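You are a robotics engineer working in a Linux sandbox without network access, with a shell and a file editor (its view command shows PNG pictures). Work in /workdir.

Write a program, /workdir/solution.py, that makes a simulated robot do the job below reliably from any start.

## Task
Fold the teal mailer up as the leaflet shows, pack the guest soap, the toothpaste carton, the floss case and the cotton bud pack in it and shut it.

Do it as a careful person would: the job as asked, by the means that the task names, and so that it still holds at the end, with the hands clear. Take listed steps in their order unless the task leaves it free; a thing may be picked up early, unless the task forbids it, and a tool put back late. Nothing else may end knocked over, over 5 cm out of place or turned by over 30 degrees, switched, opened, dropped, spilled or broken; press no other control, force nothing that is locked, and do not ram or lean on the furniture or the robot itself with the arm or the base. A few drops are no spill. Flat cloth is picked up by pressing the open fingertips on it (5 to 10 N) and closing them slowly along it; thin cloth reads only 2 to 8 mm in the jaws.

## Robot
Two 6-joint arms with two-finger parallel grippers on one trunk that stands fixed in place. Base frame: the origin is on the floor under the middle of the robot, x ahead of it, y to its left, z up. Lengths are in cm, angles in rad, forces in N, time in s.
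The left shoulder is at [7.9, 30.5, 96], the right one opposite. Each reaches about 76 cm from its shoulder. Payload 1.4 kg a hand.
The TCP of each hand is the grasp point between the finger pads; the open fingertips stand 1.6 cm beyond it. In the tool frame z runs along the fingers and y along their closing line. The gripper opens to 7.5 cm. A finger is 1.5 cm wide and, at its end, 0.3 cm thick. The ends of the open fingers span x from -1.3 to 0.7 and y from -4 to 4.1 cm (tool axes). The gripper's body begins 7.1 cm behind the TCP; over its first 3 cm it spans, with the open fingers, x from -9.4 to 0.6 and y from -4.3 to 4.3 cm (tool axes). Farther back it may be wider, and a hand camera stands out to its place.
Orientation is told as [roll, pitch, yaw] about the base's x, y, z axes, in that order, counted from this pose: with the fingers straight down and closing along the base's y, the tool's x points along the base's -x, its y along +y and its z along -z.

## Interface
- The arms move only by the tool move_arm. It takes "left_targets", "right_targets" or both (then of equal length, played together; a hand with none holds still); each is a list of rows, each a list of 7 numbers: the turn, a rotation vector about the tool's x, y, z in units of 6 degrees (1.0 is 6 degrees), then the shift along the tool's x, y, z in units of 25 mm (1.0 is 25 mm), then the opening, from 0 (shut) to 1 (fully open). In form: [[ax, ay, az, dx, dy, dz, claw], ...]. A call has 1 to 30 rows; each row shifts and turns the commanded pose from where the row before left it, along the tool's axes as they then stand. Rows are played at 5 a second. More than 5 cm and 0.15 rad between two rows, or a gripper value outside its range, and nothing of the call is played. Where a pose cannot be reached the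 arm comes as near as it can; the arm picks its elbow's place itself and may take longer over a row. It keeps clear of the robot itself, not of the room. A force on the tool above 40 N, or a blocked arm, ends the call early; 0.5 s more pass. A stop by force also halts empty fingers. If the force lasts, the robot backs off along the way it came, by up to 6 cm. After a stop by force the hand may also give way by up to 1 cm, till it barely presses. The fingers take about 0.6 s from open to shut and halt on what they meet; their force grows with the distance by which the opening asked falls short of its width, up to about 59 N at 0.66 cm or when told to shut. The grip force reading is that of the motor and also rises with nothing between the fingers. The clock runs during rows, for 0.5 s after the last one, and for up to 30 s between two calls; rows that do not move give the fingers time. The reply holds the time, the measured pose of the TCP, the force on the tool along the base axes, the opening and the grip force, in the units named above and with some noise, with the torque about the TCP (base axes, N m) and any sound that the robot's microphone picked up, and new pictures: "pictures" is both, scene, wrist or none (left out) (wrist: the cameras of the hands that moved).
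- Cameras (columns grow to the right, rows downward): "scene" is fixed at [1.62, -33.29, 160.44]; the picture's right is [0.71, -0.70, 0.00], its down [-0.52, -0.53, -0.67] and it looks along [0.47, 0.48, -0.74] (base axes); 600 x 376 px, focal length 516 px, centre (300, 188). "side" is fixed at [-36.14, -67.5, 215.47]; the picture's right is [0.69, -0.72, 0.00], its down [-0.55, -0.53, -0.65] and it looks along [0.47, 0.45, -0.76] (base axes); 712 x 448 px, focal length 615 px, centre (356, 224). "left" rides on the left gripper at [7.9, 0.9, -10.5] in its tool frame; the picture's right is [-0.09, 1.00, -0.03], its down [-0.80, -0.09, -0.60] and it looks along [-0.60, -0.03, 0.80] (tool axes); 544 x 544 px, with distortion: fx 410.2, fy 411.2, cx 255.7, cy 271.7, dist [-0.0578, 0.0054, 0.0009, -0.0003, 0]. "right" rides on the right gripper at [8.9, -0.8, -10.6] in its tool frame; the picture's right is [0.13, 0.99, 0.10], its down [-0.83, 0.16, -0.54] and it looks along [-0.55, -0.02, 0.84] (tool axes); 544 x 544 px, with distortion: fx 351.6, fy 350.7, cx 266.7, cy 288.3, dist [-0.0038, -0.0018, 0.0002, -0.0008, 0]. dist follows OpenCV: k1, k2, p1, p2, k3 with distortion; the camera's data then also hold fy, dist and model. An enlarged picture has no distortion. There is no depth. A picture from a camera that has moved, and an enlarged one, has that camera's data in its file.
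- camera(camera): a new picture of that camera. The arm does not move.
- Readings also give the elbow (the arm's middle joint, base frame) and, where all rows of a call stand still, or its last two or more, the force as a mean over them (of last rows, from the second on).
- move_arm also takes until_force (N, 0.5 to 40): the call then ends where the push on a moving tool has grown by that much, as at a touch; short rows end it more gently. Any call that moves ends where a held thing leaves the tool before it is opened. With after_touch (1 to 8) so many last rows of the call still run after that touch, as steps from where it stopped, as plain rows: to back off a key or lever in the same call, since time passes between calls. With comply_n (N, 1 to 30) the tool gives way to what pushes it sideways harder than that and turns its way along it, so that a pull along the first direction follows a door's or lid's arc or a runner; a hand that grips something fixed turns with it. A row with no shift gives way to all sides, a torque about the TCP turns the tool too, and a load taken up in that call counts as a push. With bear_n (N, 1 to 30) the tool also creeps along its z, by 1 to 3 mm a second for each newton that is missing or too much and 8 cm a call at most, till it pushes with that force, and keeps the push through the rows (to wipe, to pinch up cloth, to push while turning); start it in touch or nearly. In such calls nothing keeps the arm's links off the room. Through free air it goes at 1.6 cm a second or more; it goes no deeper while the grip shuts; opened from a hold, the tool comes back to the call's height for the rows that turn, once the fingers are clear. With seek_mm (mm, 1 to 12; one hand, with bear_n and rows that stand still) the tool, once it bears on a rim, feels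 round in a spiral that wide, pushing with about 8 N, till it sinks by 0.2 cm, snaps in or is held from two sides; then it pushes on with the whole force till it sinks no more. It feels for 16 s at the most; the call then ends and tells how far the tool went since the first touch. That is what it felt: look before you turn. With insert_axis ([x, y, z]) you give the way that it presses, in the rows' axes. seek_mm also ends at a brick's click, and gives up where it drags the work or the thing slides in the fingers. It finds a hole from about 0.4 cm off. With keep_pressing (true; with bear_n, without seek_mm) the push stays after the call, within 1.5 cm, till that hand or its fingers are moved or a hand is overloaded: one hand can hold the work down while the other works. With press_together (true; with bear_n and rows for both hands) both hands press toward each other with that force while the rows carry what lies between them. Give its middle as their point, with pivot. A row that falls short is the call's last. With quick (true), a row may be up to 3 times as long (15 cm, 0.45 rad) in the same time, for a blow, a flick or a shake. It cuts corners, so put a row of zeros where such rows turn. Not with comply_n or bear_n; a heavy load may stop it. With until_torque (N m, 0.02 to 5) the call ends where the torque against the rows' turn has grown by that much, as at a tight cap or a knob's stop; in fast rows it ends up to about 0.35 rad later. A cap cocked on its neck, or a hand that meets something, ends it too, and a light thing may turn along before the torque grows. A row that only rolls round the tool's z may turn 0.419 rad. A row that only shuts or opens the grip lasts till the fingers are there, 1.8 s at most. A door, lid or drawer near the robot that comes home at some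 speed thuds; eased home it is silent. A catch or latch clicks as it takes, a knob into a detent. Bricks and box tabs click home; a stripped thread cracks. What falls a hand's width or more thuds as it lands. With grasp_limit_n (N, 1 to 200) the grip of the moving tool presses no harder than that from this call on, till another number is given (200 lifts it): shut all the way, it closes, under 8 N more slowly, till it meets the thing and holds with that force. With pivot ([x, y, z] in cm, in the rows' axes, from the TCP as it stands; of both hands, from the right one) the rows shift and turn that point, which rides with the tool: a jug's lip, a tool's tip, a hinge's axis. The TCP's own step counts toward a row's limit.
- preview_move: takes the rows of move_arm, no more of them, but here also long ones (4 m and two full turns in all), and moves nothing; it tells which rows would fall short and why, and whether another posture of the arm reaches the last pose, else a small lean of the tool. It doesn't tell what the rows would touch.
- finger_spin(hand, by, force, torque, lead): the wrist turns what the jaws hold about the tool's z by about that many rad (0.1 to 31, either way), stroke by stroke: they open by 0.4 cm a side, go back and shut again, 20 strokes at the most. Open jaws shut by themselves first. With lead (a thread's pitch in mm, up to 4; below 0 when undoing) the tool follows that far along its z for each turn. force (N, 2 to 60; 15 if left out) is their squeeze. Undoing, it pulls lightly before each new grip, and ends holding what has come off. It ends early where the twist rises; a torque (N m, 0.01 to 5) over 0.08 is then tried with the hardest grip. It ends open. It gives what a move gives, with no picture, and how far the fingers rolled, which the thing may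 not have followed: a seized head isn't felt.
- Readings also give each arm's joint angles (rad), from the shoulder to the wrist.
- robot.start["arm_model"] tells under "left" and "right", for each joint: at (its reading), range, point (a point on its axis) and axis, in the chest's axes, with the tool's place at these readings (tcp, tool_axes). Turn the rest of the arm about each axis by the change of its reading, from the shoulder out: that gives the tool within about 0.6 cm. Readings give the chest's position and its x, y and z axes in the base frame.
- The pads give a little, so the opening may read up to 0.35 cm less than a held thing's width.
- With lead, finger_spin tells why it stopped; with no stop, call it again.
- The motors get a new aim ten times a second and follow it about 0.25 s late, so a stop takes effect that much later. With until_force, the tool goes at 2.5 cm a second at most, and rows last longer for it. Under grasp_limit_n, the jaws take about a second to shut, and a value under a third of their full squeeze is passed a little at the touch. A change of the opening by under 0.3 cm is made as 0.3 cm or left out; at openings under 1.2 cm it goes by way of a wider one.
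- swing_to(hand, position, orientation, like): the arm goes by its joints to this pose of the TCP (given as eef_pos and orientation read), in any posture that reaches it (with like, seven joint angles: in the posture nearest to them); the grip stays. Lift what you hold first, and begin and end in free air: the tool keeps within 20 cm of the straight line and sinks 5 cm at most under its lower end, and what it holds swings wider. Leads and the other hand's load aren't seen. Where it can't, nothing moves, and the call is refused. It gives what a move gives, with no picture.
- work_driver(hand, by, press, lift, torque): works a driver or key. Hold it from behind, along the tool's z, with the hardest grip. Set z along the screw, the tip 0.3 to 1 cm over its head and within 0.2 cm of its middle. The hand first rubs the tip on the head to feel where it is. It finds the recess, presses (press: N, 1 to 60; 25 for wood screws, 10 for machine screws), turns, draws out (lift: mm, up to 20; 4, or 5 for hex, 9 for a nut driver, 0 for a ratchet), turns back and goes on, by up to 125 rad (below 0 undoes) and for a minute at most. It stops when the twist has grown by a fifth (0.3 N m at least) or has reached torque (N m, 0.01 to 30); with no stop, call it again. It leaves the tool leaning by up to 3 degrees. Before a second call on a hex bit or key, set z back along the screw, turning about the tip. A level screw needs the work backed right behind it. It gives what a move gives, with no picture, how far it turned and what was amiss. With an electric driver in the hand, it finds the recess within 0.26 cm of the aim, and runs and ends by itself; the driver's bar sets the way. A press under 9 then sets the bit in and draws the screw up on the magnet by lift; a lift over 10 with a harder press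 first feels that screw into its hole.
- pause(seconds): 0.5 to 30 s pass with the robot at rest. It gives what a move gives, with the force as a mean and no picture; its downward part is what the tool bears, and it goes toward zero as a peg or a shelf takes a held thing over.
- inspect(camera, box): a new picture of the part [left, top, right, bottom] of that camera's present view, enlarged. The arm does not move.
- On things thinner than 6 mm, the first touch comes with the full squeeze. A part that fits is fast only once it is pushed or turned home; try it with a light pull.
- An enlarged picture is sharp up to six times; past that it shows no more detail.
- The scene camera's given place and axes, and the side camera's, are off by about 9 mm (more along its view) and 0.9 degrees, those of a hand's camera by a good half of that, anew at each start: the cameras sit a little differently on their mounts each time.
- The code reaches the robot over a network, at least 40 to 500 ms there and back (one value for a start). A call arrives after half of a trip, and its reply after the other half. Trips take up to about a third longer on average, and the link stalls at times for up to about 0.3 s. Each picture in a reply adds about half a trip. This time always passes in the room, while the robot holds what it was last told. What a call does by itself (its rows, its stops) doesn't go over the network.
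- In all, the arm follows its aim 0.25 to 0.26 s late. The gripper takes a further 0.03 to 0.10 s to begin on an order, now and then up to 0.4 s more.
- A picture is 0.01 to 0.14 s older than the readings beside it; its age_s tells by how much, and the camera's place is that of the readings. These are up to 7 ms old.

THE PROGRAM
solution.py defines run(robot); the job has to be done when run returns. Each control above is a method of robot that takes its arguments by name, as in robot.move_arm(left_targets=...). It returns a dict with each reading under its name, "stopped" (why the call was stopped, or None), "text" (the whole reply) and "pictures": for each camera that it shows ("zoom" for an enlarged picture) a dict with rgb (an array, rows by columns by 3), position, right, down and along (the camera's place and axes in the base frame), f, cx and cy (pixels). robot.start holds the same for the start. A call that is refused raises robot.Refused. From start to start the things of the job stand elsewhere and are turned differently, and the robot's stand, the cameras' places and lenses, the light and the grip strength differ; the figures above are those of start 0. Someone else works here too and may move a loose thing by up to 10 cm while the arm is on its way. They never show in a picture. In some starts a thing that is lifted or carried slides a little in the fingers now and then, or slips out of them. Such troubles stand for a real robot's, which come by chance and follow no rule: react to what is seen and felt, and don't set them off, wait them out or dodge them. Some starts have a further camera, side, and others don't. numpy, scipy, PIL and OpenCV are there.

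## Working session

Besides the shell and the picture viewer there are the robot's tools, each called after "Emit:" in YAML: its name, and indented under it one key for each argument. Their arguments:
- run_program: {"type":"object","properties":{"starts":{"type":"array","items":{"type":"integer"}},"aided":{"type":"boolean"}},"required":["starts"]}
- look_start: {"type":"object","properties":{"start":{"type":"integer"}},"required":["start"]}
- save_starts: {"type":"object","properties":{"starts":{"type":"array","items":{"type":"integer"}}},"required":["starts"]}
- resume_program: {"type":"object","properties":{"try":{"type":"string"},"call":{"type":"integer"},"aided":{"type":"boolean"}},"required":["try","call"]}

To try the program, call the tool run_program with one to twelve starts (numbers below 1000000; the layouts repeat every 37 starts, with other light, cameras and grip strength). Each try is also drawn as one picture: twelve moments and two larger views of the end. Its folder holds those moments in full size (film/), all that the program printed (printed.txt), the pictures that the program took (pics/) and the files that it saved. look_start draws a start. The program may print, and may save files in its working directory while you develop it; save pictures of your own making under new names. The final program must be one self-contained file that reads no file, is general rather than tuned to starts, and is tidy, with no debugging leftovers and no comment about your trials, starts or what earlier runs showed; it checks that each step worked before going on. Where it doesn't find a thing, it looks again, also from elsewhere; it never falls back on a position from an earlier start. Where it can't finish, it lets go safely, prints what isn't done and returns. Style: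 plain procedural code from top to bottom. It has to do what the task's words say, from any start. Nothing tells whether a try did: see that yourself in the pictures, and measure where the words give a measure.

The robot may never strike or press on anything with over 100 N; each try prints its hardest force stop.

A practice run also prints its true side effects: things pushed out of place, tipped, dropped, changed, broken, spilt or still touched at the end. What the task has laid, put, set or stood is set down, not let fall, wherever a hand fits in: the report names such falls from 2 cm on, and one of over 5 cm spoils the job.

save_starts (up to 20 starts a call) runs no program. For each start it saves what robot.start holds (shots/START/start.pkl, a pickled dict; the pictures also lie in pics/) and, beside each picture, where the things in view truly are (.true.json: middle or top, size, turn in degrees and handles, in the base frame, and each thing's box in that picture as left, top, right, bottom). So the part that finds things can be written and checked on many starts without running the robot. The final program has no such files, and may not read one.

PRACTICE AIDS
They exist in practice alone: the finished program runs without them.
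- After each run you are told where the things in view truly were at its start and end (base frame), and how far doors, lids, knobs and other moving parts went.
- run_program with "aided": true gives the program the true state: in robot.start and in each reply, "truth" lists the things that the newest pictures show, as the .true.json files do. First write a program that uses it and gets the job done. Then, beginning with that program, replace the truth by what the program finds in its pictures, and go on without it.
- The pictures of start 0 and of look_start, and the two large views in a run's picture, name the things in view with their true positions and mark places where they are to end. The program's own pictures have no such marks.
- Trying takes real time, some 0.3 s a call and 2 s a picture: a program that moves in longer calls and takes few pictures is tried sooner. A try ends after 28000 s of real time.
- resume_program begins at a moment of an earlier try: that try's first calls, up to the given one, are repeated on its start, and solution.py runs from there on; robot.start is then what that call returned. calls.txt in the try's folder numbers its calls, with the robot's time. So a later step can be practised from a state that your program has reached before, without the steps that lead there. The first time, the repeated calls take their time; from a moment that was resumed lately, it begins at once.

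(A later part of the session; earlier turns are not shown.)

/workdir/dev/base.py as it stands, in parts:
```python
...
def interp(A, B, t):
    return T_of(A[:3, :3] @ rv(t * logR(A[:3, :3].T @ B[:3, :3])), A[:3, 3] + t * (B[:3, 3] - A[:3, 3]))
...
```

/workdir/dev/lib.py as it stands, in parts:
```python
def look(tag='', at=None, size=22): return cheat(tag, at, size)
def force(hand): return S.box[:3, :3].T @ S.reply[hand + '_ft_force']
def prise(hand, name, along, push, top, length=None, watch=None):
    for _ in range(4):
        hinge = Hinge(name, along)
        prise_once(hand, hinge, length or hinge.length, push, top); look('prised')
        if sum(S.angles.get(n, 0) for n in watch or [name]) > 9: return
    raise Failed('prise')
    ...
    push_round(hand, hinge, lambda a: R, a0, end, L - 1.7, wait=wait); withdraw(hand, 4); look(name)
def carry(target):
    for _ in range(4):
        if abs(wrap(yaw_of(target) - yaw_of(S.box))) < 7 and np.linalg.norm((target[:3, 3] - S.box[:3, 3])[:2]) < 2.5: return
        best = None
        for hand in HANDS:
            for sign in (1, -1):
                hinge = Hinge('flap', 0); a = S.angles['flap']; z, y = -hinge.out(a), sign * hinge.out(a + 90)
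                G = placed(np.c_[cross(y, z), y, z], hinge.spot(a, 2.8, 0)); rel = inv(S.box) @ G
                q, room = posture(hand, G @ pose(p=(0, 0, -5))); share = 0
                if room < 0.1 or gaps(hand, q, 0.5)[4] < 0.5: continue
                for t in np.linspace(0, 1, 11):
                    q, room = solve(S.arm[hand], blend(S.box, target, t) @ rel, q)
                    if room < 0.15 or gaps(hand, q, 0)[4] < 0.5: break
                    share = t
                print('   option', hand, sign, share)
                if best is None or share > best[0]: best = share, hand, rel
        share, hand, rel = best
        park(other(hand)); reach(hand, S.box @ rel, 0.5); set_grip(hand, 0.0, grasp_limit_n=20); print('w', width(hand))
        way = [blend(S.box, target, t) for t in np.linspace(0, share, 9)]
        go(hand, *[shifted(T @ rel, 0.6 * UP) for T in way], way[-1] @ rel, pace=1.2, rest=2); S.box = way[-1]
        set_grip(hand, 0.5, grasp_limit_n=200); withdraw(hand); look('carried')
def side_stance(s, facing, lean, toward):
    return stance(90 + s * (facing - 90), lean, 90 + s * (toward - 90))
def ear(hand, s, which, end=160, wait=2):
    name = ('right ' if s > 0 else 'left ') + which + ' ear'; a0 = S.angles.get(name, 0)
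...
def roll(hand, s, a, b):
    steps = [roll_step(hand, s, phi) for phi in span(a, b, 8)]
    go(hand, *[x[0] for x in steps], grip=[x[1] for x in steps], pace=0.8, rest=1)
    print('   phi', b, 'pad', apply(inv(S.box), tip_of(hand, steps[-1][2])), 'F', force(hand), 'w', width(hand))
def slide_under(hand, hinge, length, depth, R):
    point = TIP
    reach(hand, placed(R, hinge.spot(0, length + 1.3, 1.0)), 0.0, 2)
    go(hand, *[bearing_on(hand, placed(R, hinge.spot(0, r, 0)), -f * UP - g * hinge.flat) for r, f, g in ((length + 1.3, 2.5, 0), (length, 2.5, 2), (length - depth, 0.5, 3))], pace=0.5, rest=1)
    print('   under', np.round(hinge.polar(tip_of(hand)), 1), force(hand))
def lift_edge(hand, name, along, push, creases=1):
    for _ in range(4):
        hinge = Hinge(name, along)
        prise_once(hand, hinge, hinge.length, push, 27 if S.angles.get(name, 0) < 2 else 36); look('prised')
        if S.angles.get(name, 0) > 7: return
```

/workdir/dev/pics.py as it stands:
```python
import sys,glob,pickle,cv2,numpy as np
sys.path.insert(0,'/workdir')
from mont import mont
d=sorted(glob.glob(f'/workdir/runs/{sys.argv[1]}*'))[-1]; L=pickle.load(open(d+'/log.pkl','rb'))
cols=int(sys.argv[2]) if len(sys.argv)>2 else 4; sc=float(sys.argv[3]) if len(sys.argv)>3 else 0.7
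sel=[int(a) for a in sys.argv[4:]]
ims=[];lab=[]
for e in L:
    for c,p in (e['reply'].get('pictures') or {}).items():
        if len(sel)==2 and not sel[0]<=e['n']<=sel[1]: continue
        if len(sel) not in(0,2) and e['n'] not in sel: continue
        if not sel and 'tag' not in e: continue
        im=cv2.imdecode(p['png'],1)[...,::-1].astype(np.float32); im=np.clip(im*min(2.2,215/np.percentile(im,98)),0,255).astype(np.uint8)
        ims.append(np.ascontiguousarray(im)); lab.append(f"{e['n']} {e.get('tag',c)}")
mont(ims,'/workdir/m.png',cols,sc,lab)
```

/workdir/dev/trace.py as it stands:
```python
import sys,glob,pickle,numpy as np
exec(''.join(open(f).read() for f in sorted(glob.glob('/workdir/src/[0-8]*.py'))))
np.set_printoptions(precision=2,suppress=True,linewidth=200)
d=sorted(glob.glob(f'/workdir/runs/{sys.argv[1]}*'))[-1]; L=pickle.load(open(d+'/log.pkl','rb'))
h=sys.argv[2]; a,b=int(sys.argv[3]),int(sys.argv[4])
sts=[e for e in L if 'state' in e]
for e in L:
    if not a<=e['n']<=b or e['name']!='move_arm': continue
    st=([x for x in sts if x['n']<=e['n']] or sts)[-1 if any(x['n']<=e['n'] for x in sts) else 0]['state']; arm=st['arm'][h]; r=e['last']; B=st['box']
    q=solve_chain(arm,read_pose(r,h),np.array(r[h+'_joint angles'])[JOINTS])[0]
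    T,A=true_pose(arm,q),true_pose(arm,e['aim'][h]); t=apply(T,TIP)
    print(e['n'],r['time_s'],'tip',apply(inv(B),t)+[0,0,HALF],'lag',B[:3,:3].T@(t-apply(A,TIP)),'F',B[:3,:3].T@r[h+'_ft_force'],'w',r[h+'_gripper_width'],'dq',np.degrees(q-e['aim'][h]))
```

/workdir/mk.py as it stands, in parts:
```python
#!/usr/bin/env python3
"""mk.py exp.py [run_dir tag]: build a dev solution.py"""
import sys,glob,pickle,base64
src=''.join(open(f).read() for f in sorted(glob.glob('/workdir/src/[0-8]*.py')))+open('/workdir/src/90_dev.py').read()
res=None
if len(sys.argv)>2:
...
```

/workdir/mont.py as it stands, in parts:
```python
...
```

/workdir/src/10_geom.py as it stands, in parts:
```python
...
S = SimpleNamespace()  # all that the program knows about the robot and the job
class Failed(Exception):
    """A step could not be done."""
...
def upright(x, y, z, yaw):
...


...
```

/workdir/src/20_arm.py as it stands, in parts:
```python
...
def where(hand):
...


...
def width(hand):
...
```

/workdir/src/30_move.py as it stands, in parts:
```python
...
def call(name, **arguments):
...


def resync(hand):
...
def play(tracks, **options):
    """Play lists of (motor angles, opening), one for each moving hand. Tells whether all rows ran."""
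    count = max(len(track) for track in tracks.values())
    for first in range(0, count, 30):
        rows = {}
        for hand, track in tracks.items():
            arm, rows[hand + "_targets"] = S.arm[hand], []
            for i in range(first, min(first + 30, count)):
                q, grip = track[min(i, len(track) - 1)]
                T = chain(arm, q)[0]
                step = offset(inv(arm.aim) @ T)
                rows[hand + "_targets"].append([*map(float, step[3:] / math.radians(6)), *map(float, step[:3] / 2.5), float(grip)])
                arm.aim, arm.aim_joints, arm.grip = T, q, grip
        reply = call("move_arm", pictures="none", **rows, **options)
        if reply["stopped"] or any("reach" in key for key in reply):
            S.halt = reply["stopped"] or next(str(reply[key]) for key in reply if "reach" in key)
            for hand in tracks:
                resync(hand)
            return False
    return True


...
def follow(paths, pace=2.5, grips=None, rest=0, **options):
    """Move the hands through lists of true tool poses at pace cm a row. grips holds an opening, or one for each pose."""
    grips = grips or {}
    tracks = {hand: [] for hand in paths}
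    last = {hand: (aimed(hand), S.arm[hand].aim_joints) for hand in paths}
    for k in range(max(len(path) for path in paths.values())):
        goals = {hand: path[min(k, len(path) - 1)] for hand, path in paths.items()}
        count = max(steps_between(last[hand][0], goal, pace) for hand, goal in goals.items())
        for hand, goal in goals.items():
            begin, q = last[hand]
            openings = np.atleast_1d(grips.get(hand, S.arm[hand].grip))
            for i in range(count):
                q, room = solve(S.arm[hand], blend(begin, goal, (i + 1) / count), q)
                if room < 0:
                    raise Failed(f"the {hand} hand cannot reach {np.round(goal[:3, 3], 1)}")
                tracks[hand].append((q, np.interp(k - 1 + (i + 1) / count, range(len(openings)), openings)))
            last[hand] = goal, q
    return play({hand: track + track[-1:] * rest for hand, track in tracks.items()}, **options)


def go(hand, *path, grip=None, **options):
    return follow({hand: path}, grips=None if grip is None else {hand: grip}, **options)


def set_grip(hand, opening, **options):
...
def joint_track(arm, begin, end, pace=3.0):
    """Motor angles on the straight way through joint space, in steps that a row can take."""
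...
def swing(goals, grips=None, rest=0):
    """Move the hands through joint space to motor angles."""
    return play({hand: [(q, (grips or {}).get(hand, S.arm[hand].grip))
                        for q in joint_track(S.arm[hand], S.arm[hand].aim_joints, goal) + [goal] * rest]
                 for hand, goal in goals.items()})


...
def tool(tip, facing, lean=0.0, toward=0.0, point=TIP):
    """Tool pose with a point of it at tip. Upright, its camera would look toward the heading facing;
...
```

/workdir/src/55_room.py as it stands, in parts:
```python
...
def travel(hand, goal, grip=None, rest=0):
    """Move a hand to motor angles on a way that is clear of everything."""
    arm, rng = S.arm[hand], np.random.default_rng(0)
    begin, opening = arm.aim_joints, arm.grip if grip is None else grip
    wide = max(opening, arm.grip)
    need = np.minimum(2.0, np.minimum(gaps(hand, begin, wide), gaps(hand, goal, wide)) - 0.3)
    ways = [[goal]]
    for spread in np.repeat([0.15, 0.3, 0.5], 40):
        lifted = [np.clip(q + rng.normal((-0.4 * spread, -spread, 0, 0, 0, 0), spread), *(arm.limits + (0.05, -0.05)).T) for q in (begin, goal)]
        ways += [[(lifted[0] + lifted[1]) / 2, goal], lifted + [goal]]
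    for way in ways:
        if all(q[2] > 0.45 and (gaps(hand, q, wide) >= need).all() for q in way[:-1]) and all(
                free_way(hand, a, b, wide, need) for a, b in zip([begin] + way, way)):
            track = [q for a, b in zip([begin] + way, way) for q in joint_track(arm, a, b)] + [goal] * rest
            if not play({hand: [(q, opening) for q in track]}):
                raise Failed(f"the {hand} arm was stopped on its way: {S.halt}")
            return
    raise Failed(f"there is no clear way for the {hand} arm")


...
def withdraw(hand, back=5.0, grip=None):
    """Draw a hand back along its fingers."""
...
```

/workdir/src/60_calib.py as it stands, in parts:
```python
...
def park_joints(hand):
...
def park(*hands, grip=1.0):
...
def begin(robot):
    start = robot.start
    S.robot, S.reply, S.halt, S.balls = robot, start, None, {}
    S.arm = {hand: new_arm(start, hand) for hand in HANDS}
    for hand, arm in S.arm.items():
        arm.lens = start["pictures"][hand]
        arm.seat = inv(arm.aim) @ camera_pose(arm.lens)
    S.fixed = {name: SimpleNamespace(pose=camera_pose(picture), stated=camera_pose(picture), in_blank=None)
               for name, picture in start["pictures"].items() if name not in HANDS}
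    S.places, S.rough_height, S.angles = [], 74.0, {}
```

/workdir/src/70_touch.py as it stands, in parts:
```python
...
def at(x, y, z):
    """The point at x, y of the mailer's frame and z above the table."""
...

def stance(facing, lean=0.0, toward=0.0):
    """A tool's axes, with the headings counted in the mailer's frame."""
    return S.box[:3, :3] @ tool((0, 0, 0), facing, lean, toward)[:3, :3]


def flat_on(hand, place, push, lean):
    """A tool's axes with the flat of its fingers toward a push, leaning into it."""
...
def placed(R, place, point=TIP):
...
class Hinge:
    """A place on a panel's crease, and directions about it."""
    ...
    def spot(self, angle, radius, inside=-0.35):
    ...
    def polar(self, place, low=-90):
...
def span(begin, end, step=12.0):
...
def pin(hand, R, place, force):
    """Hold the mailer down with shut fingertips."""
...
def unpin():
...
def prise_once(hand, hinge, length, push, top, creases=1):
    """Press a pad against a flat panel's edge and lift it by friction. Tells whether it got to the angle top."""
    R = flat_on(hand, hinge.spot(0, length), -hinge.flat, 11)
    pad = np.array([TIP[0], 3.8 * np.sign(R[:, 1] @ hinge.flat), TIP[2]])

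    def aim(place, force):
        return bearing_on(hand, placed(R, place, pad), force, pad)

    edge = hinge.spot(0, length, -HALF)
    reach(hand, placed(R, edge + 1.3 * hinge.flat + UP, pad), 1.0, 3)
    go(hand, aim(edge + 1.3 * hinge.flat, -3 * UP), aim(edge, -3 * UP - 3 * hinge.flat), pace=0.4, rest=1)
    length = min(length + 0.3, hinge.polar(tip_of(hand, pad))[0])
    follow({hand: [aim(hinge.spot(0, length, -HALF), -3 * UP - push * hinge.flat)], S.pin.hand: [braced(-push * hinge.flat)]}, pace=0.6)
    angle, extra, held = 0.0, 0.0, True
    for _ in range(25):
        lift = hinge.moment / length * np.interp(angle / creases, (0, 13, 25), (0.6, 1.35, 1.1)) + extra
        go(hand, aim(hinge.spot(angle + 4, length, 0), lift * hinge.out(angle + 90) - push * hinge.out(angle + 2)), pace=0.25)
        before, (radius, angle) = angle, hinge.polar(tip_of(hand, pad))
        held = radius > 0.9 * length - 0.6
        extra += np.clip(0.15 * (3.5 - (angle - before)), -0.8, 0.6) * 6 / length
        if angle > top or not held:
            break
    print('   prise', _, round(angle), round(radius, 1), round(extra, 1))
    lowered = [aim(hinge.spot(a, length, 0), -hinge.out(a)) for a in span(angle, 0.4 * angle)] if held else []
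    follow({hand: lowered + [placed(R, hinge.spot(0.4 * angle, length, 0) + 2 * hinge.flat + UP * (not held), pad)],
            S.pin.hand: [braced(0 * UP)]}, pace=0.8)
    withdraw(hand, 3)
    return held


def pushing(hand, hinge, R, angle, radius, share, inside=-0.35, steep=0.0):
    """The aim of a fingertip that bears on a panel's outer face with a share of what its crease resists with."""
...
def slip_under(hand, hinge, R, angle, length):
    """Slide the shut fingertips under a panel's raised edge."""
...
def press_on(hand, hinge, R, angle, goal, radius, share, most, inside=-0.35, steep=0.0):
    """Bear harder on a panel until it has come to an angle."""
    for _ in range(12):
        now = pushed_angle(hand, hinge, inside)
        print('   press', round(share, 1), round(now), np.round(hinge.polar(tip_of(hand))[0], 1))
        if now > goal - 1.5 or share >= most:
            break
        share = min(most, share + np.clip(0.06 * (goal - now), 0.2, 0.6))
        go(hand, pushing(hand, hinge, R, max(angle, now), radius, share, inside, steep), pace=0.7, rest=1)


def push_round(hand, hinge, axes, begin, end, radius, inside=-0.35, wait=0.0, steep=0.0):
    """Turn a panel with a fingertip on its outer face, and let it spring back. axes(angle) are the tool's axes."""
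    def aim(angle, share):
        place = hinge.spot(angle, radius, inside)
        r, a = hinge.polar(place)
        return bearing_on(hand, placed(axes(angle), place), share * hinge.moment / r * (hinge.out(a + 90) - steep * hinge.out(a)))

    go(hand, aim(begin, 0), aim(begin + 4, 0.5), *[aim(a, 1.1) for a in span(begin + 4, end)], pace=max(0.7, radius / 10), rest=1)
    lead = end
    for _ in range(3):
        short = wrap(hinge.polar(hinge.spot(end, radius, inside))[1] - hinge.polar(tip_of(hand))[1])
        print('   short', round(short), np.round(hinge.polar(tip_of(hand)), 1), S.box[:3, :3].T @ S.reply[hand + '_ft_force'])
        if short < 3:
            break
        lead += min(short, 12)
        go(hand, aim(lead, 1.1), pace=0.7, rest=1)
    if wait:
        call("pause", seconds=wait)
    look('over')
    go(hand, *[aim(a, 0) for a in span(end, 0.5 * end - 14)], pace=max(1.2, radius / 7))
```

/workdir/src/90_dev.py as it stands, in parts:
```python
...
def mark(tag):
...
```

```bash
cd /workdir && python3 - <<'E'
import re
p='src/30_move.py'; s=open(p).read()
s=s.replace('''    """Play lists of (motor angles, opening), one for each moving hand. Tells whether all rows ran."""''','''    """Play lists of (motor angles, opening), one for each moving hand."""''')
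s=s.replace('''            S.halt = reply["stopped"] or next(str(reply[key]) for key in reply if "reach" in key)
            for hand in tracks:
                resync(hand)
            return False
    return True
''','''            for hand in tracks:
                resync(hand)
            raise Failed("a move was cut short: " + (reply["stopped"] or next(str(reply[key]) for key in reply if "reach" in key)))
''')
s=s.replace('return play(','play(').replace('return follow(','follow(')
s=s.replace('''    play({hand: [(q, (grips or {}).get(hand, S.arm[hand].grip))
                        for q in joint_track(S.arm[hand], S.arm[hand].aim_joints, goal) + [goal] * rest]
                 for hand, goal in goals.items()})''','''    play({hand: [(q, (grips or {}).get(hand, S.arm[hand].grip))
                 for q in joint_track(S.arm[hand], S.arm[hand].aim_joints, goal) + [goal] * rest]
          for hand, goal in goals.items()})''')
open(p,'w').write(s)
p='src/55_room.py'; s=open(p).read()
s=s.replace('''            if not play({hand: [(q, opening) for q in track]}):
                raise Failed(f"the {hand} arm was stopped on its way: {S.halt}")
''','''            play({hand: [(q, opening) for q in track]})
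''')
open(p,'w').write(s)
p='src/60_calib.py'; s=open(p).read()
s=s.replace("S.robot, S.reply, S.halt, S.balls = robot, start, None, {}","S.robot, S.reply, S.balls = robot, start, {}")
open(p,'w').write(s)
E
grep -n halt src/*.py dev/lib.py
cat > dev/x24.py <<'E'
def main(robot):
    look('start'); park('left', 'right')
    F, B = 'left', 'right'
    pin(B, stance(210, 40, -90), at(3, 1, 0.45), 23); look('pinned')
    lift_edge(F, 'front', 4, 14)
    unpin(); look('unpinned'); travel(B, park_joints(B)); mark('prised')
    pin(F, stance(150, 42, 90), at(2, 15, 0.45), 23); look('pinned')
    lift_edge(B, 'flap', 2, 14)
    hinge = Hinge('flap', 2); R = flat_on(B, hinge.spot(0, 4), -hinge.flat, 48); a0 = S.angles['flap']
    slip_under(B, hinge, R, a0, hinge.length)
    go(B, *[pushing(B, hinge, R, a, 4.1, 1.1) for a in span(a0, 112)], pace=0.7, rest=1); press_on(B, hinge, R, 112, 112, 4.1, 1.1, 2)
    go(B, *[pushing(B, hinge, R, a, 4.1, 0) for a in span(112, 45)], pace=1.2)
    unpin(); look('flap'); mark('flap')
    pin(F, stance(180, 32, 90), at(3, -2.5, 0.45), 20); look('pinned')
    b = math.radians(S.angles['flap']); hinge = Hinge('back', 3); R = flat_on(B, at(3, 24, 0), -hinge.flat, 45)
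    r, h = 17.55 + 1.2 * math.cos(b) + 0.35 * math.sin(b), 1.2 * math.sin(b) - 0.35 * math.cos(b)
    go(B, placed(R, at(3, 26, 0.8)), pace=1)
    go(B, pushing(B, hinge, R, 0, r, 0, h), *[pushing(B, hinge, R, a, r, 1.1, h, 1.5) for a in span(0, 106)], pace=1.5, rest=1)
    go(B, *[pushing(B, hinge, R, a, r, 0, h) for a in span(104, 44)], pace=2.5); look('let'); a0 = S.angles['back']; hinge = Hinge('back', 3)
    axes = lambda a: flat_on(B, at(3, 12, 0), -hinge.flat, np.interp(a, (55, 100), (68, 45)))
    go(B, placed(axes(a0), hinge.spot(a0, 11, -3.5)), placed(axes(a0), hinge.spot(a0, 4.9, -0.8)), pace=1.5)
    go(B, *[pushing(B, hinge, axes(a), a, 4.9, np.interp(a, (a0, 95, 110), (0.3, 1.2, 2.4))) for a in span(a0, 136)], pace=0.7, rest=1)
    press_on(B, hinge, R, 136, 151, 4.9, 2.4, 6, steep=0.25); call('pause', seconds=20); look('over'); print(force(B))
    go(B, *[pushing(B, hinge, R, a, 4.9, 0) for a in span(140, 70)], pace=1.2); withdraw(B); unpin(); look('back'); mark('back')
    travel(F, park_joints(F))
    pin(B, stance(185, 20, 190), at(5.5, 1.0, 0.45), 23); look('pinned')
    hinge = Hinge('front', 2.5); R = flat_on(F, hinge.spot(0, 4), -hinge.flat, 48); a0 = S.angles['front']
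    slip_under(F, hinge, R, a0, hinge.length)
    go(F, *[pushing(F, hinge, R, a, 4.7, 1.1) for a in span(a0, 136)], pace=0.7, rest=1); press_on(F, hinge, R, 136, 151, 4.7, 1.1, 5, steep=0.25); call('pause', seconds=20); look('over')
    go(F, *[pushing(F, hinge, R, a, 4.7, 0) for a in span(140, 70)], pace=1.2); withdraw(F); unpin(); look('front'); mark('front')
    travel('left', park_joints('left')); travel('right', park_joints('right'))
    carry(upright(42, 0, S.box[2, 3], -90))
    travel('left', park_joints('left')); travel('right', park_joints('right'))
    look('end'); mark('C')
E
./mk.py x24.py 018 A; cat dev/x20.py dev/x18.py dev/x17.py
```

```text
resume 018_start12 68
def main(robot):
    look('start'); travel('left', park_joints('left'))
    pin('right', stance(185, 20, 190), at(5.5, 1.0, 0.45), 23)
    hand, name = 'left', 'front'
    hinge = Hinge(name, 1.5); L = hinge.length; R = flat_on(hand, hinge.spot(0, 4), -hinge.flat, 48)
    a0 = S.angles[name]; z = 0.6
    reach(hand, placed(R, hinge.spot(0, L + 1.2, z)), 0.0, 2); go(hand, placed(R, hinge.spot(0, L - 0.7, z)), pace=0.8)
    aim = lambda a, f, steep=0: bearing_on(hand, placed(R, hinge.spot(a, 4.7)), f * (hinge.out(a + 90) - steep * hinge.out(a)))
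    go(hand, *[aim(a, 5) for a in span(a0, 135)], pace=0.7); a = 135
    for f in (6, 9, 12, 16, 20):
        go(hand, aim(a + 4, f, 0.3), pace=0.7, rest=2); look(f'f{f}', at=(0, -3, 2), size=18); a = S.angles['front']; print(force(hand), hinge.polar(tip_of(hand)))
    go(hand, aim(a, 0), *[aim(b, 0) for b in span(a, 65)], pace=1.2); look('rest')
    go(hand, *[aim(b, 4) for b in span(65, 135)], aim(a, 20, 0.3), pace=0.7); look('again'); call('pause', seconds=30); look('held')
    go(hand, aim(a, 0), *[aim(b, 0) for b in span(a, 65)], pace=1.2); look('rest'); call('pause', seconds=30); look('later')
def main(robot):
    look('start')
    pin('left', side_stance(1, 80, 35, 55), at(-5, 0, 0.45), 14); clear('left')
    ear('right', 1, 'back'); ear('right', 1, 'front'); mark('ears')
    hinge = Hinge('right outer', 0)
    prise_once('right', hinge, 12.83, 6, 20); look('prised', at=(14, 0, 2), size=14); mark('prised')
def rows_for(hand, qs):
    arm = S.arm[hand]; prev = arm.aim; rows = []
    Ts = [chain(arm, q)[0] for q in qs]
    for T in [pose(prev[:3, :3], (40, prev[1, 3], 92)), pose(Ts[0][:3, :3], (40, prev[1, 3], 92))] + Ts:
        step = offset(inv(prev) @ T); prev = T
        rows.append([*map(float, step[3:] / math.radians(6)), *map(float, step[:3] / 2.5), 0.0])
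    return rows
def main(robot):
    rng = np.random.default_rng(0); data = []
    for b in HANDS:
        s = S.arm[b].side
        swing({other(b): posture(other(b), tool((25, -60 * s, 97), -60 * s))[0], b: posture(b, tool((40, 25 * s, 92), 0))[0]}, {h: 0.0 for h in HANDS})
        got = 0
        while got < 350:
            y, z = s * rng.uniform(-12, 58), rng.choice([rng.uniform(73, 80), rng.uniform(73, 100)])
            br = math.degrees(math.atan2(y - 30.5 * s, 22))
            o = br + rng.uniform(-110, 110), rng.uniform(0, 55), br + rng.uniform(-110, 110); track = []
            for x in np.linspace(42, 15, 28):
                T = tool((x, y, z), *o)
                q, room = posture(b, T) if not track else solve(S.arm[b], T, q)
                if room < 0.02: break
                track.append(q)
            if len(track) < 8: continue
            r = robot.preview_move(**{b + '_targets': rows_for(b, track)})
            data.append((b, track[:1] * 2 + track, r['text'])); got += 1
    pickle.dump((data, state()), open('probe.pkl', 'wb'))
```

Emit:
resume_program:
  try: "018_start12"
  call: 68
  aided: true

```text
start 12: the program ran to its end; ended at 297 s after 113 calls; force stops 1, the hardest at 40 N; side effects: kit box is still touched; kit box flap is still touched; picture: runs/040_start12/film.png
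truly, at the start (base frame, cm): teal mailer middle [43.4, -0.2, 73.6], turned -156.0 degrees; guest soap middle [31.8, -34.0, 74.5], turned 145.0 degrees; teal mailer inside top [43.6, -0.6, 73.8], turned -156.0 degrees; toothpaste carton middle [44.9, 27.2, 74.5], turned 177.0 degrees; floss case middle [40.2, -30.4, 74.3], turned -172.0 degrees; cotton bud pack middle [28.5, 38.1, 74.4], turned 172.0 degrees; teal mailer right front ear middle [28.3, 2.8, 73.6], turned to -0.0 degrees (shut 90.0, open 0.0); teal mailer front wall middle [39.8, 8.0, 73.6], turned to 0.0 degrees (shut 90.0, open 0.0); teal mailer right back ear middle [35.4, -13.3, 73.6], turned to 0.0 degrees (shut 90.0, open 0.0); teal mailer right wall top middle [28.0, -6.9, 73.6], turned to 0.0 degrees (shut 90.0, open 0.0); teal mailer right outer wall middle [31.1, -5.6, 73.6], turned to -0.0 degrees (shut 90.0, open 0.0); teal mailer right inner wall middle [25.0, -8.3, 73.6], turned to 0.0 degrees (shut 90.0, open 0.0); teal mailer right lid wing middle [40.1, -21.1, 73.6], turned to 0.0 degrees (shut 90.0, open 0.0); teal mailer back wall middle [47.0, -8.4, 73.6], turned to -0.0 degrees (shut 90.0, open 0.0); teal mailer left front ear middle [51.4, 13.0, 73.6], turned to -0.0 degrees (shut 90.0, open 0.0); teal mailer lid middle [50.5, -16.4, 73.6], turned to -0.0 degrees (shut 90.0, open 0.0)
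truly, at the end (base frame, cm): teal mailer middle [40.6, 8.7, 73.7], turned -171.0 degrees; guest soap middle [31.8, -34.0, 74.5], turned 145.0 degrees; teal mailer inside top [40.7, 8.3, 73.9], turned -171.0 degrees; toothpaste carton middle [44.9, 27.2, 74.5], turned 177.0 degrees; floss case middle [40.2, -30.4, 74.3], turned -172.0 degrees; cotton bud pack middle [28.5, 38.1, 74.4], turned 172.0 degrees; teal mailer lid middle [43.4, -8.9, 73.7], turned to -2.9 degrees (shut 90.0, open 0.0); teal mailer tuck flap middle [44.6, -17.1, 74.2], turned to 13.4 degrees (shut 90.0, open 0.0); teal mailer front wall middle [39.3, 17.2, 75.2], turned to 26.3 degrees (shut 90.0, open 0.0); teal mailer right lid wing middle [32.1, -10.7, 73.7], turned to 0.1 degrees (shut 90.0, open 0.0); teal mailer right outer wall middle [27.4, 6.6, 73.7], turned to 0.1 degrees (shut 90.0, open 0.0); teal mailer right front ear middle [26.9, 15.1, 75.1], turned to 0.0 degrees (shut 90.0, open 0.0); teal mailer back wall middle [42.0, -0.2, 73.7], turned to 2.8 degrees (shut 90.0, open 0.0); teal mailer left lid wing middle [54.7, -7.2, 73.7], turned to 0.0 degrees (shut 90.0, open 0.0); teal mailer right wall top middle [24.1, 6.1, 73.7], turned to -0.0 degrees (shut 90.0, open 0.0); teal mailer right back ear middle [29.5, -2.0, 73.7], turned to 0.0 degrees (shut 90.0, open 0.0)
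truly, parts that move: teal mailer right front ear turns from 90 (shut) to 0 (open) degrees: -0 at the start, -0 to -0 on the way, 0 at the end; teal mailer front wall turns from 90 (shut) to 0 (open) degrees: 0 at the start, 0 to 42.2 on the way, 26.3 at the end; teal mailer right back ear turns from 90 (shut) to 0 (open) degrees: 0 at the start, 0 to 0.1 on the way, 0 at the end; teal mailer right wall top turns from 90 (shut) to 0 (open) degrees: 0 at the start, 0 to 0 on the way, -0 at the end; teal mailer right outer wall turns from 90 (shut) to 0 (open) degrees: -0 at the start, -0 to 0.1 on the way, 0.1 at the end; teal mailer right inner wall turns from 90 (shut) to 0 (open) degrees: 0 at the start, 0 to 0 on the way, -0 at the end; teal mailer right lid wing turns from 90 (shut) to 0 (open) degrees: 0 at the start, 0 to 0.1 on the way, 0.1 at the end; teal mailer back wall turns from 90 (shut) to 0 (open) degrees: -0 at the start, -0 to 4.4 on the way, 2.8 at the end
[69] start ([40.5, 6.6, 73.6], -174.0, 0) {}
[74] pinned ([40.5, 6.6, 73.6], -174.0, 0) {}
   prise 13 104 4.1 2.0
[95] prised ([40.5, 6.6, 73.6], -174.0, 0) {'front': 6.0}
   prise 12 39 5.4 1.0
[115] prised ([40.5, 6.5, 73.6], -174.0, 0) {'front': 26.5}
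[118] unpinned ([40.5, 6.5, 73.6], -174.0, 0) {'front': 26.5}
== prised: call 119 t=197.0
[123] pinned ([40.5, 6.5, 73.6], -174.0, 0) {}
   prise 12 28 5.1 2.8
[143] prised ([40.5, 6.5, 73.6], -174.0, 0) {'flap': 6.5}
   prise 11 36 4.8 0.9
[162] prised ([40.5, 6.5, 73.6], -174.0, 0) {'flap': 17.7}
   press 1.1 110 3.7
   press 1.3 115 4.1
[171] flap ([40.4, 6.6, 73.6], -175.0, 0) {'flap': 57.4, 'front': 26.5}
== flap: call 171 t=274.6
[175] pinned ([40.4, 6.6, 73.6], -175.0, 0) {'flap': 57.4, 'front': 26.5}
[180] let ([40.4, 6.6, 73.6], -175.0, 0) {'front': 26.5, 'flap': 57.4, 'back': 4.4}
  !! 181 stopped in row 17 (right hand): the force on the tool passed its limit at 40 N (the readings are from after the stop); the commanded pose is now the measured one []
Traceback (most recent call last):
  File "solution.py", line 1036, in run
    main(robot)
    ~~~~^^^^^^^
  File "solution.py", line 1153, in main
    go(B, placed(axes(a0), hinge.spot(a0, 11, -3.5)), placed(axes(a0), hinge.spot(a0, 4.9, -0.8)), pace=1.5)
    ~~^^^^^^^^^^^^^^^^^^^^^^^^^^^^^^^^^^^^^^^^^^^^^^^^^^^^^^^^^^^^^^^^^^^^^^^^^^^^^^^^^^^^^^^^^^^^^^^^^^^^^^
  File "solution.py", line 283, in go
    follow({hand: path}, grips=None if grip is None else {hand: grip}, **options)
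    ~~~~~~^^^^^^^^^^^^^^^^^^^^^^^^^^^^^^^^^^^^^^^^^^^^^^^^^^^^^^^^^^^^^^^^^^^^^^^
  File "solution.py", line 279, in follow
    play({hand: track + track[-1:] * rest for hand, track in tracks.items()}, **options)
    ~~~~^^^^^^^^^^^^^^^^^^^^^^^^^^^^^^^^^^^^^^^^^^^^^^^^^^^^^^^^^^^^^^^^^^^^^^^^^^^^^^^^
  File "solution.py", line 254, in play
    raise Failed("a move was cut short: " + (reply["stopped"] or next(str(reply[key]) for key in reply if "reach" in key)))
<run_path>.Failed: a move was cut short: stopped in row 17 (right hand): the force on the tool passed its limit at 40 N (the readings are from after the stop); the commanded pose is now the measured one
```

```bash
cd /workdir && python3 dev/trace.py 040 right 163 181; echo; python3 dev/trace.py 038 right 105 120;  python3 dev/pics.py 040 3 0.8 171 175 180
```

```text
163 259.9 tip [ 2.23 31.65  2.68] lag [0.22 0.03 0.11] F [ 2.96 -0.51  0.7 ] w 0.0 dq [ 0.06 -1.12  1.44 -0.97  0.64  0.55]
164 260.9 tip [ 2.11 30.35  1.55] lag [0.1  0.21 0.32] F [ 2.16 -0.53  1.1 ] w 0.0 dq [-0.19 -1.29  1.18 -0.62  0.56  0.28]
165 263.6 tip [ 1.96 27.79  0.33] lag [-0.05  0.66  0.1 ] F [-1.32  3.66  2.2 ] w 0.0 dq [-0.79 -0.68  0.51 -0.31  0.68 -0.11]
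166 268.4 tip [ 2.24 22.54  3.72] lag [-0.15  1.51 -0.58] F [0.2 3.8 0.9] w 0.0 dq [-1.22 -0.58  0.38 -0.29  3.34 -0.51]
167 269.4 tip [ 2.39 22.    4.02] lag [-0.08  1.18 -0.32] F [-0.93  3.62  1.  ] w 0.0 dq [-1.14 -0.79  0.83 -0.59  2.21 -0.18]
168 271.4 tip [ 2.25 26.59  2.95] lag [ 0.24 -0.    0.15] F [ 1.88 -1.2   0.4 ] w 0.0 dq [ 0.11 -0.8   0.89 -0.26  0.52  0.28]
169 273.1 tip [ 2.24 26.61  2.95] lag [0.23 0.01 0.15] F [ 1.26 -1.44  1.1 ] w 0.0 dq [ 0.1  -0.78  0.84 -0.22  0.52  0.26]
170 274.6 tip [ 2.24 26.61  2.95] lag [0.23 0.01 0.15] F [ 0.74 -0.58 -0.1 ] w 0.0 dq [ 0.1  -0.78  0.84 -0.22  0.52  0.26]
172 276.6 tip [ 2.24 26.61  2.96] lag [0.23 0.01 0.16] F [ 1.15 -1.53 -0.1 ] w 0.0 dq [ 0.1  -0.79  0.84 -0.21  0.52  0.26]
173 278.0 tip [ 2.24 26.61  2.96] lag [0.23 0.01 0.16] F [ 0.36 -0.44  0.1 ] w 0.0 dq [ 0.1  -0.79  0.84 -0.21  0.52  0.26]
174 281.2 tip [ 2.24 26.61  2.95] lag [0.23 0.01 0.15] F [ 1.13 -0.72  0.8 ] w 0.0 dq [ 0.1  -0.78  0.84 -0.22  0.52  0.26]
176 282.6 tip [ 3.28 26.03  0.75] lag [ 0.28  0.03 -0.05] F [ 1.68  0.86 -0.5 ] w 0.0 dq [-0.21 -0.08  0.64 -0.19 -0.26 -0.19]
177 289.2 tip [ 3.55  0.39 16.73] lag [0.38 0.08 0.05] F [1.34 0.38 0.4 ] w 0.0 dq [ 0.11 -0.55  0.75  0.08 -0.09 -0.09]
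178 290.0 tip [ 3.56  0.38 16.68] lag [ 0.39  0.07 -0.01] F [0.73 0.34 0.  ] w 0.0 dq [ 0.13 -0.4   0.6   0.24 -0.11 -0.22]
179 292.6 tip [ 3.01 18.59 13.78] lag [ 0.   -0.04  0.2 ] F [0.13 0.39 0.5 ] w 0.0 dq [ 0.2  -0.77  0.41 -0.41  0.47  0.37]
181 296.6 tip [-0.36 17.86  1.15] lag [-3.36  7.02  1.42] F [-0.72 -0.24  1.2 ] w 0.0 dq [-10.85  -1.85  -2.95  11.27  -0.6   -8.75]

111 196.1 tip [ 2.13 26.64  2.81] lag [0.12 0.05 0.01] F [ 0.41 -0.85  0.5 ] w 0.0 dq [ 0.12 -0.48  0.5  -0.27  0.64  0.19]
112 197.5 tip [ 2.13 26.65  2.81] lag [0.12 0.06 0.01] F [ 0.86 -0.39  0.6 ] w 0.0 dq [ 0.11 -0.48  0.49 -0.25  0.65  0.17]
113 200.3 tip [ 2.13 26.66  2.81] lag [0.12 0.07 0.01] F [ 0.99 -0.1   0.5 ] w 0.0 dq [ 0.1  -0.47  0.48 -0.23  0.65  0.15]
114 201.5 tip [ 3.11 26.1   0.7 ] lag [ 0.11  0.1  -0.1 ] F [-0.83  0.69  0.8 ] w 0.0 dq [-0.31  0.21  0.17 -0.05 -0.37 -0.42]
115 208.1 tip [ 3.08  0.78 16.9 ] lag [-0.09  0.45  0.17] F [1.76 1.42 0.  ] w 0.0 dq [-0.57 -0.51  0.42  0.22 -0.18 -0.57]
116 208.9 tip [ 3.09  0.74 16.91] lag [-0.07  0.41  0.18] F [0.85 1.42 1.  ] w 0.0 dq [-0.51 -0.51  0.41  0.19 -0.15 -0.5 ]
118 211.7 tip [ 2.81 18.72 13.81] lag [-0.2   0.04  0.23] F [0.66 0.53 0.3 ] w 0.0 dq [ 0.03 -0.3  -0.33  0.07  0.41  0.49]
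120 214.6 tip [2.83 9.94 3.52] lag [-0.17  0.18  0.25] F [-1.37  1.53 -1.1 ] w 0.0 dq [-0.34 -0.33  0.03  0.1  -0.25 -0.26]
```

View /workdir/m.png

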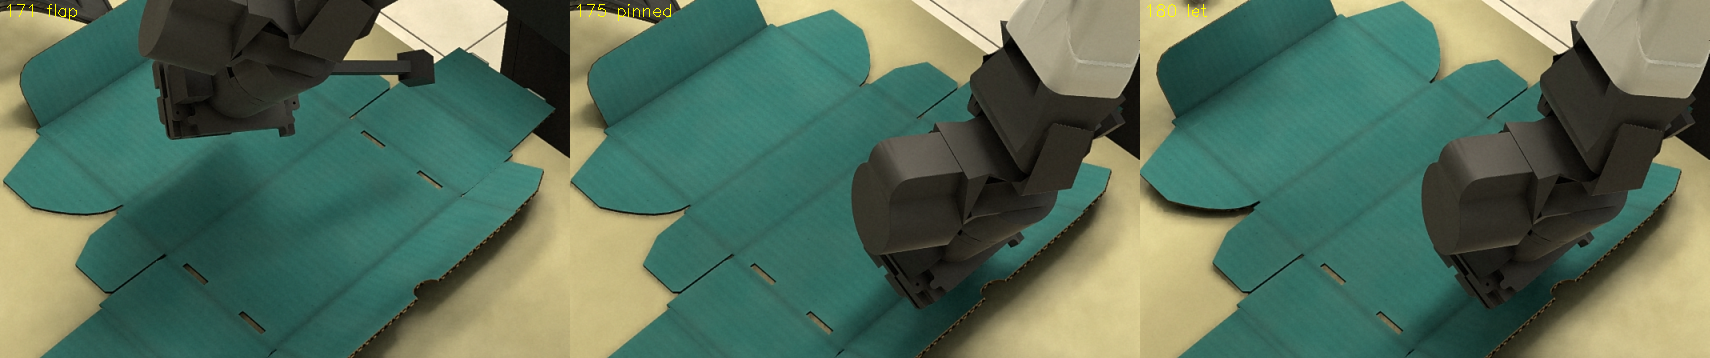

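```bash
cd /workdir && python3 - <<'E'
p='src/70_touch.py'; s=open(p).read()
s=s.replace('''def stance(facing, lean=0.0, toward=0.0):
    """A tool's axes, with the headings counted in the mailer's frame."""
    return S.box[:3, :3] @ tool((0, 0, 0), facing, lean, toward)[:3, :3]
''','''def stance(side, facing, lean=0.0, toward=0.0):
    """A tool's axes, with the headings counted in the mailer's frame; mirrored for side -1."""
    return S.box[:3, :3] @ tool((0, 0, 0), 90 + side * (facing - 90), lean, 90 + side * (toward - 90))[:3, :3]
''')
s=s.replace("print('   prise'","note('   prise'").replace("print('   press'","note('   press'").replace("print('   short'","note('   short'")
open(p,'w').write(s)
p='dev/lib.py'; s=open(p).read()
s=s.replace('''def side_stance(s, facing, lean, toward):
    return stance(90 + s * (facing - 90), lean, 90 + s * (toward - 90))
''','').replace('side_stance','stance')
i=s.index('def prise(hand'); j=s.index('def carry(')
s=s[:i]+s[j:]
s=s[:s.index('def lift_edge')]
s+='def note(*a): print(*a)\n'
open(p,'w').write(s)
E
cat > src/80_walls.py <<'E'


# ---------------------------------------------------------------- the front and back walls
# The blank lies across the robot for these steps, with one hand on either end of it.

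def ends():
    """The hands at the blank's front and at its back, and the side of it that is nearer to the robot."""
    return ("left", "right", 1) if S.box[0, 0] < 0 else ("right", "left", -1)


def lift_edge(hand, name, along):
    for attempt in range(5):
        if S.angles[name] > 7:
            return
        hinge = Hinge(name, along)
        prise_once(hand, hinge, hinge.length, 14 + attempt, 32 if S.angles[name] < 2 else 36)
        look('prised')
    raise Failed(f"the {name}'s edge does not come up")


def raise_front_edge():
    front, back, near = ends()
    pin(back, stance(near, 210, 40, -90), at(3 * near, 1, 0.45), 23)
    lift_edge(front, "front", 4 * near)
    unpin()
    travel(back, park_joints(back))


def crease_flap():
    front, back, near = ends()
    pin(front, stance(near, 150, 42, 90), at(2 * near, 15, 0.45), 23)
    look('pinned')
    lift_edge(back, "flap", 2 * near)
    hinge, angle = Hinge("flap", 2 * near), S.angles["flap"]
    R = flat_on(back, hinge.spot(0, 4), -hinge.flat, 48)
    slip_under(back, hinge, R, angle, hinge.length)
    go(back, *[pushing(back, hinge, R, a, 4.1, 1.1) for a in span(angle, 112)], pace=0.7, rest=1)
    press_on(back, hinge, R, 112, 112, 4.1, 1.1, 2)
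    go(back, *[pushing(back, hinge, R, a, 4.1, 0) for a in span(112, 40)], pace=1.2)
    unpin()


def fold_back():
    front, back, near = ends()
    pin(front, stance(near, 180, 32, 90), at(3 * near, -2.5, 0.45), 20)
    for _ in range(5):
        look('back?')
        hinge, angle = Hinge("back", 3 * near), S.angles["back"]
        R = flat_on(back, hinge.spot(0, 18), -hinge.flat, 45)
        if angle > 40:
            break
        root = Hinge("flap", 3 * near)
        radius, slope = hinge.polar(root.centre)
        if slope < 3.5:
            go(back, placed(R, hinge.spot(0, 20, 0.6)), pace=1)
            go(back, placed(R, hinge.spot(0, 18.3, 0.3)), *[pushing(back, hinge, R, a, 18.1, 1.1, 0.3, 2.8) for a in (0, 12, 24, 36)], pace=1.0)
            go(back, placed(R, hinge.spot(8, 18.3, 0.3)), placed(R, hinge.spot(2, 21, 0.3)), pace=2)
        else:
            go(back, placed(R, hinge.spot(slope - 2, 20, 0)), placed(R, hinge.spot(max(1, slope - 9), 16, 0)), pace=1)
            go(back, *[pushing(back, hinge, R, a, 16, 1.1) for a in span(slope, 108)], pace=1.5, rest=1)
            go(back, *[pushing(back, hinge, R, a, 16, 0) for a in span(104, 42)], pace=2.5)
    else:
        raise Failed("the back wall does not come up")

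    def axes(a):
        return flat_on(back, hinge.spot(0, 6), -hinge.flat, np.interp(a, (55, 100), (68, 45)))

    go(back, placed(axes(angle), hinge.spot(angle, 11, -3.5)), placed(axes(angle), hinge.spot(angle, 4.9, -0.8)), pace=1.5)
    go(back, *[pushing(back, hinge, axes(a), a, 4.9, np.interp(a, (angle, 95, 110), (0.3, 1.2, 2.4))) for a in span(angle, 136)], pace=0.7, rest=1)
    press_on(back, hinge, R, 136, 151, 4.9, 2.4, 6, steep=0.25)
    call("pause", seconds=20)
    look('over')
    go(back, *[pushing(back, hinge, R, a, 4.9, 0) for a in span(140, 70)], pace=1.2)
    withdraw(back)
    unpin()


def fold_front():
    front, back, near = ends()
    travel(front, park_joints(front))
    pin(back, stance(near, 185, 20, 190), at(5.5 * near, 1.0, 0.45), 23)
    look('pinned')
    hinge, angle = Hinge("front", 2.5 * near), S.angles["front"]
    R = flat_on(front, hinge.spot(0, 4), -hinge.flat, 48)
    slip_under(front, hinge, R, angle, hinge.length)
    go(front, *[pushing(front, hinge, R, a, 4.7, 1.1) for a in span(angle, 136)], pace=0.7, rest=1)
    press_on(front, hinge, R, 136, 146, 4.7, 1.1, 5, steep=0.25)
    call("pause", seconds=20)
    look('over')
    go(front, *[pushing(front, hinge, R, a, 4.7, 0) for a in span(140, 70)], pace=1.2)
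    withdraw(front)
    unpin()
E
cat > dev/x25.py <<'E'
def main(robot):
    fold_back(); look('back'); mark('back')
    fold_front(); look('front'); mark('front')
    travel('left', park_joints('left')); travel('right', park_joints('right'))
    carry(upright(42, 0, S.box[2, 3], -90))
    travel('left', park_joints('left')); travel('right', park_joints('right'))
    look('end'); mark('C')
E
./mk.py x25.py 040 flap
```

```text
resume 040_start12 171
```

Emit:
resume_program:
  try: "040_start12"
  call: 171
  aided: true

```text
start 12: the program ran to its end; ended at 460 s after 70 calls; force stops 0; side effects: none; picture: runs/041_start12/film.png
truly, at the start (base frame, cm): teal mailer middle [43.4, -0.2, 73.6], turned -156.0 degrees; guest soap middle [31.8, -34.0, 74.5], turned 145.0 degrees; teal mailer inside top [43.6, -0.6, 73.8], turned -156.0 degrees; toothpaste carton middle [44.9, 27.2, 74.5], turned 177.0 degrees; floss case middle [40.2, -30.4, 74.3], turned -172.0 degrees; cotton bud pack middle [28.5, 38.1, 74.4], turned 172.0 degrees; teal mailer right front ear middle [28.3, 2.8, 73.6], turned to -0.0 degrees (shut 90.0, open 0.0); teal mailer front wall middle [39.8, 8.0, 73.6], turned to 0.0 degrees (shut 90.0, open 0.0); teal mailer right back ear middle [35.4, -13.3, 73.6], turned to 0.0 degrees (shut 90.0, open 0.0); teal mailer right wall top middle [28.0, -6.9, 73.6], turned to 0.0 degrees (shut 90.0, open 0.0); teal mailer right outer wall middle [31.1, -5.6, 73.6], turned to -0.0 degrees (shut 90.0, open 0.0); teal mailer right inner wall middle [25.0, -8.3, 73.6], turned to 0.0 degrees (shut 90.0, open 0.0); teal mailer right lid wing middle [40.1, -21.1, 73.6], turned to 0.0 degrees (shut 90.0, open 0.0); teal mailer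 back wall middle [47.0, -8.4, 73.6], turned to -0.0 degrees (shut 90.0, open 0.0); teal mailer left front ear middle [51.4, 13.0, 73.6], turned to -0.0 degrees (shut 90.0, open 0.0); teal mailer lid middle [50.5, -16.4, 73.6], turned to -0.0 degrees (shut 90.0, open 0.0)
truly, at the end (base frame, cm): teal mailer middle [41.7, 0.0, 73.6], turned -91.0 degrees; guest soap middle [31.8, -34.0, 74.5], turned 145.0 degrees; teal mailer inside top [42.1, 0.0, 73.8], turned -91.0 degrees; toothpaste carton middle [44.9, 27.2, 74.5], turned 177.0 degrees; floss case middle [40.2, -30.4, 74.3], turned -172.0 degrees; cotton bud pack middle [28.5, 38.1, 74.4], turned 172.0 degrees; teal mailer left inner wall middle [41.9, 20.1, 73.6], turned to 0.0 degrees (shut 90.0, open 0.0); teal mailer right inner wall middle [41.5, -20.1, 73.6], turned to 0.0 degrees (shut 90.0, open 0.0); teal mailer left front ear middle [35.2, 12.7, 76.5], turned to -10.2 degrees (shut 90.0, open 0.0); teal mailer left wall top middle [41.8, 16.8, 73.6], turned to 0.0 degrees (shut 90.0, open 0.0); teal mailer right front ear middle [35.0, -12.5, 76.5], turned to -10.2 degrees (shut 90.0, open 0.0); teal mailer right wall top middle [41.5, -16.8, 73.6], turned to 0.0 degrees (shut 90.0, open 0.0); teal mailer left outer wall middle [41.8, 13.4, 73.6], turned to 0.1 degrees (shut 90.0, open 0.0); teal mailer right lid wing middle [50.5, -11.5, 85.0], turned to 0.1 degrees (shut 90.0, open 0.0); teal mailer left lid wing middle [50.7, 11.4, 85.0], turned to 0.1 degrees (shut 90.0, open 0.0); teal mailer right outer wall middle [41.6, -13.4, 73.6], turned to 0.0 degrees (shut 90.0, open 0.0)
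truly, parts that move: teal mailer right front ear turns from 90 (shut) to 0 (open) degrees: -0 at the start, -22.9 to -0 on the way, -10.2 at the end; teal mailer front wall turns from 90 (shut) to 0 (open) degrees: 0 at the start, 0 to 144.5 on the way, 85.8 at the end; teal mailer right back ear turns from 90 (shut) to 0 (open) degrees: 0 at the start, -36 to 0.1 on the way, -17.9 at the end; teal mailer right wall top turns from 90 (shut) to 0 (open) degrees: 0 at the start, 0 to 0 on the way, 0 at the end; teal mailer right outer wall turns from 90 (shut) to 0 (open) degrees: -0 at the start, -0 to 0.1 on the way, 0 at the end; teal mailer right inner wall turns from 90 (shut) to 0 (open) degrees: 0 at the start, 0 to 0 on the way, 0 at the end; teal mailer right lid wing turns from 90 (shut) to 0 (open) degrees: 0 at the start, 0 to 0.1 on the way, 0.1 at the end; teal mailer back wall turns from 90 (shut) to 0 (open) degrees: -0 at the start, -0 to 148.8 on the way, 85.4 at the end
[175] back? ([40.4, 6.6, 73.6], -175.0, 0) {'flap': 57.4, 'front': 26.5}
[179] back? ([40.4, 6.6, 73.6], -175.0, 0) {'flap': 57.5, 'front': 26.5, 'back': 7.7}
[183] back? ([40.4, 6.6, 73.6], -175.0, 0) {'flap': 57.5, 'front': 26.5, 'back': 44.9}
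   press 2.4 134 5.4
   press 3.0 137 5.3
   press 3.6 140 5.3
   press 4.2 143 5.2
   press 4.7 146 5.2
   press 5.0 150 5.1
[192] over ([40.4, 6.6, 73.6], -175.0, 0) {'back': 148.8, 'front': 26.5, 'lid': -45.0, 'right back ear': -36.0, 'flap': 51.3, 'left back ear': -36.0}
[197] back ([40.4, 6.6, 73.6], -175.0, 0) {'lid': -23.1, 'front': 26.5, 'back': 85.1, 'flap': 57.9, 'right back ear': -17.9}
== back: call 197 t=342.1
[203] pinned ([40.4, 6.6, 73.6], -175.0, 0) {'back': 85.1, 'right back ear': -17.9, 'front': 26.5, 'lid': -23.1, 'left back ear': -17.9}
   press 1.1 135 4.6
   press 1.7 136 4.5
   press 2.3 138 4.5
   press 2.7 141 4.4
   press 3.0 144 4.4
   press 3.2 145 4.4
[214] over ([40.4, 6.6, 73.6], -175.0, 0) {'front': 144.5, 'right front ear': -22.9, 'back': 85.1, 'right back ear': -17.9, 'lid': -23.1, 'left front ear': -22.9}
[219] front ([40.4, 6.5, 73.6], -175.0, 0) {'right back ear': -17.9, 'front': 86.2, 'right front ear': -10.2, 'back': 84.8, 'lid': -23.1, 'flap': 57.9}
== front: call 219 t=405.2
   option left 1 0.8
w 0.24
[230] carried ([41.4, 1.3, 73.6], -107.0, 0) {'flap': 56.7, 'lid': -20.3, 'back': 83.6, 'left back ear': -17.9, 'right back ear': -17.9, 'front': 85.8, 'left front ear': -10.2}
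   option left 1 0.30000000000000004
   option left -1 1.0
w 0.24
[238] carried ([41.7, 0.0, 73.6], -91.0, 0) {'flap': 54.7, 'lid': -21.1, 'back': 85.4, 'left back ear': -17.9, 'right back ear': -17.9, 'front': 85.8, 'left front ear': -10.2}
[241] end ([41.7, 0.0, 73.6], -91.0, 0) {'left front ear': -10.2, 'right front ear': -10.2}
== C: call 241 t=459.5
```

```bash
cd /workdir && cat > dev/x26.py <<'E'
def main(robot):
    pin('right', stance(-1, 80, 35, 55), at(5, 0, 0.45), 14)
    ear('left', -1, 'back', 152); ear('left', -1, 'front', 152); unpin(); travel('left', park_joints('left')); travel('right', park_joints('right')); mark('lears')
    pin('left', stance(1, 80, 35, 55), at(-5, 0, 0.45), 14)
    ear('right', 1, 'back', 152); ear('right', 1, 'front', 152); mark('ears')
    hand, s = 'right', 1; L = lambda t: (look(t, at=(11, 0, 4), size=12))
    prise_once(hand, Hinge('right rim', 0), 6.74, 10, 38, 2); look('prised', at=(17, 0, 2), size=12, ); mark('prised')
    slide_under(hand, Hinge('right outer', -0.5), 12.83, 1.6, stance(s, 90, 48, 180)); look('under', at=(17, 0, 2), size=12)
    a = 30
    for b in (108, 150, 185, 225, 250, 270):
        roll(hand, s, a, b); L(str(b)); a = b; mark(str(b))
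    set_grip(hand, 0.0, grasp_limit_n=20); print(width(hand)); L('shut'); mark('shut')
    go(hand, where(hand)); set_grip(hand, 0.5); L('open')
E
./mk.py x26.py 041 C
```

```text
resume 041_start12 241
```

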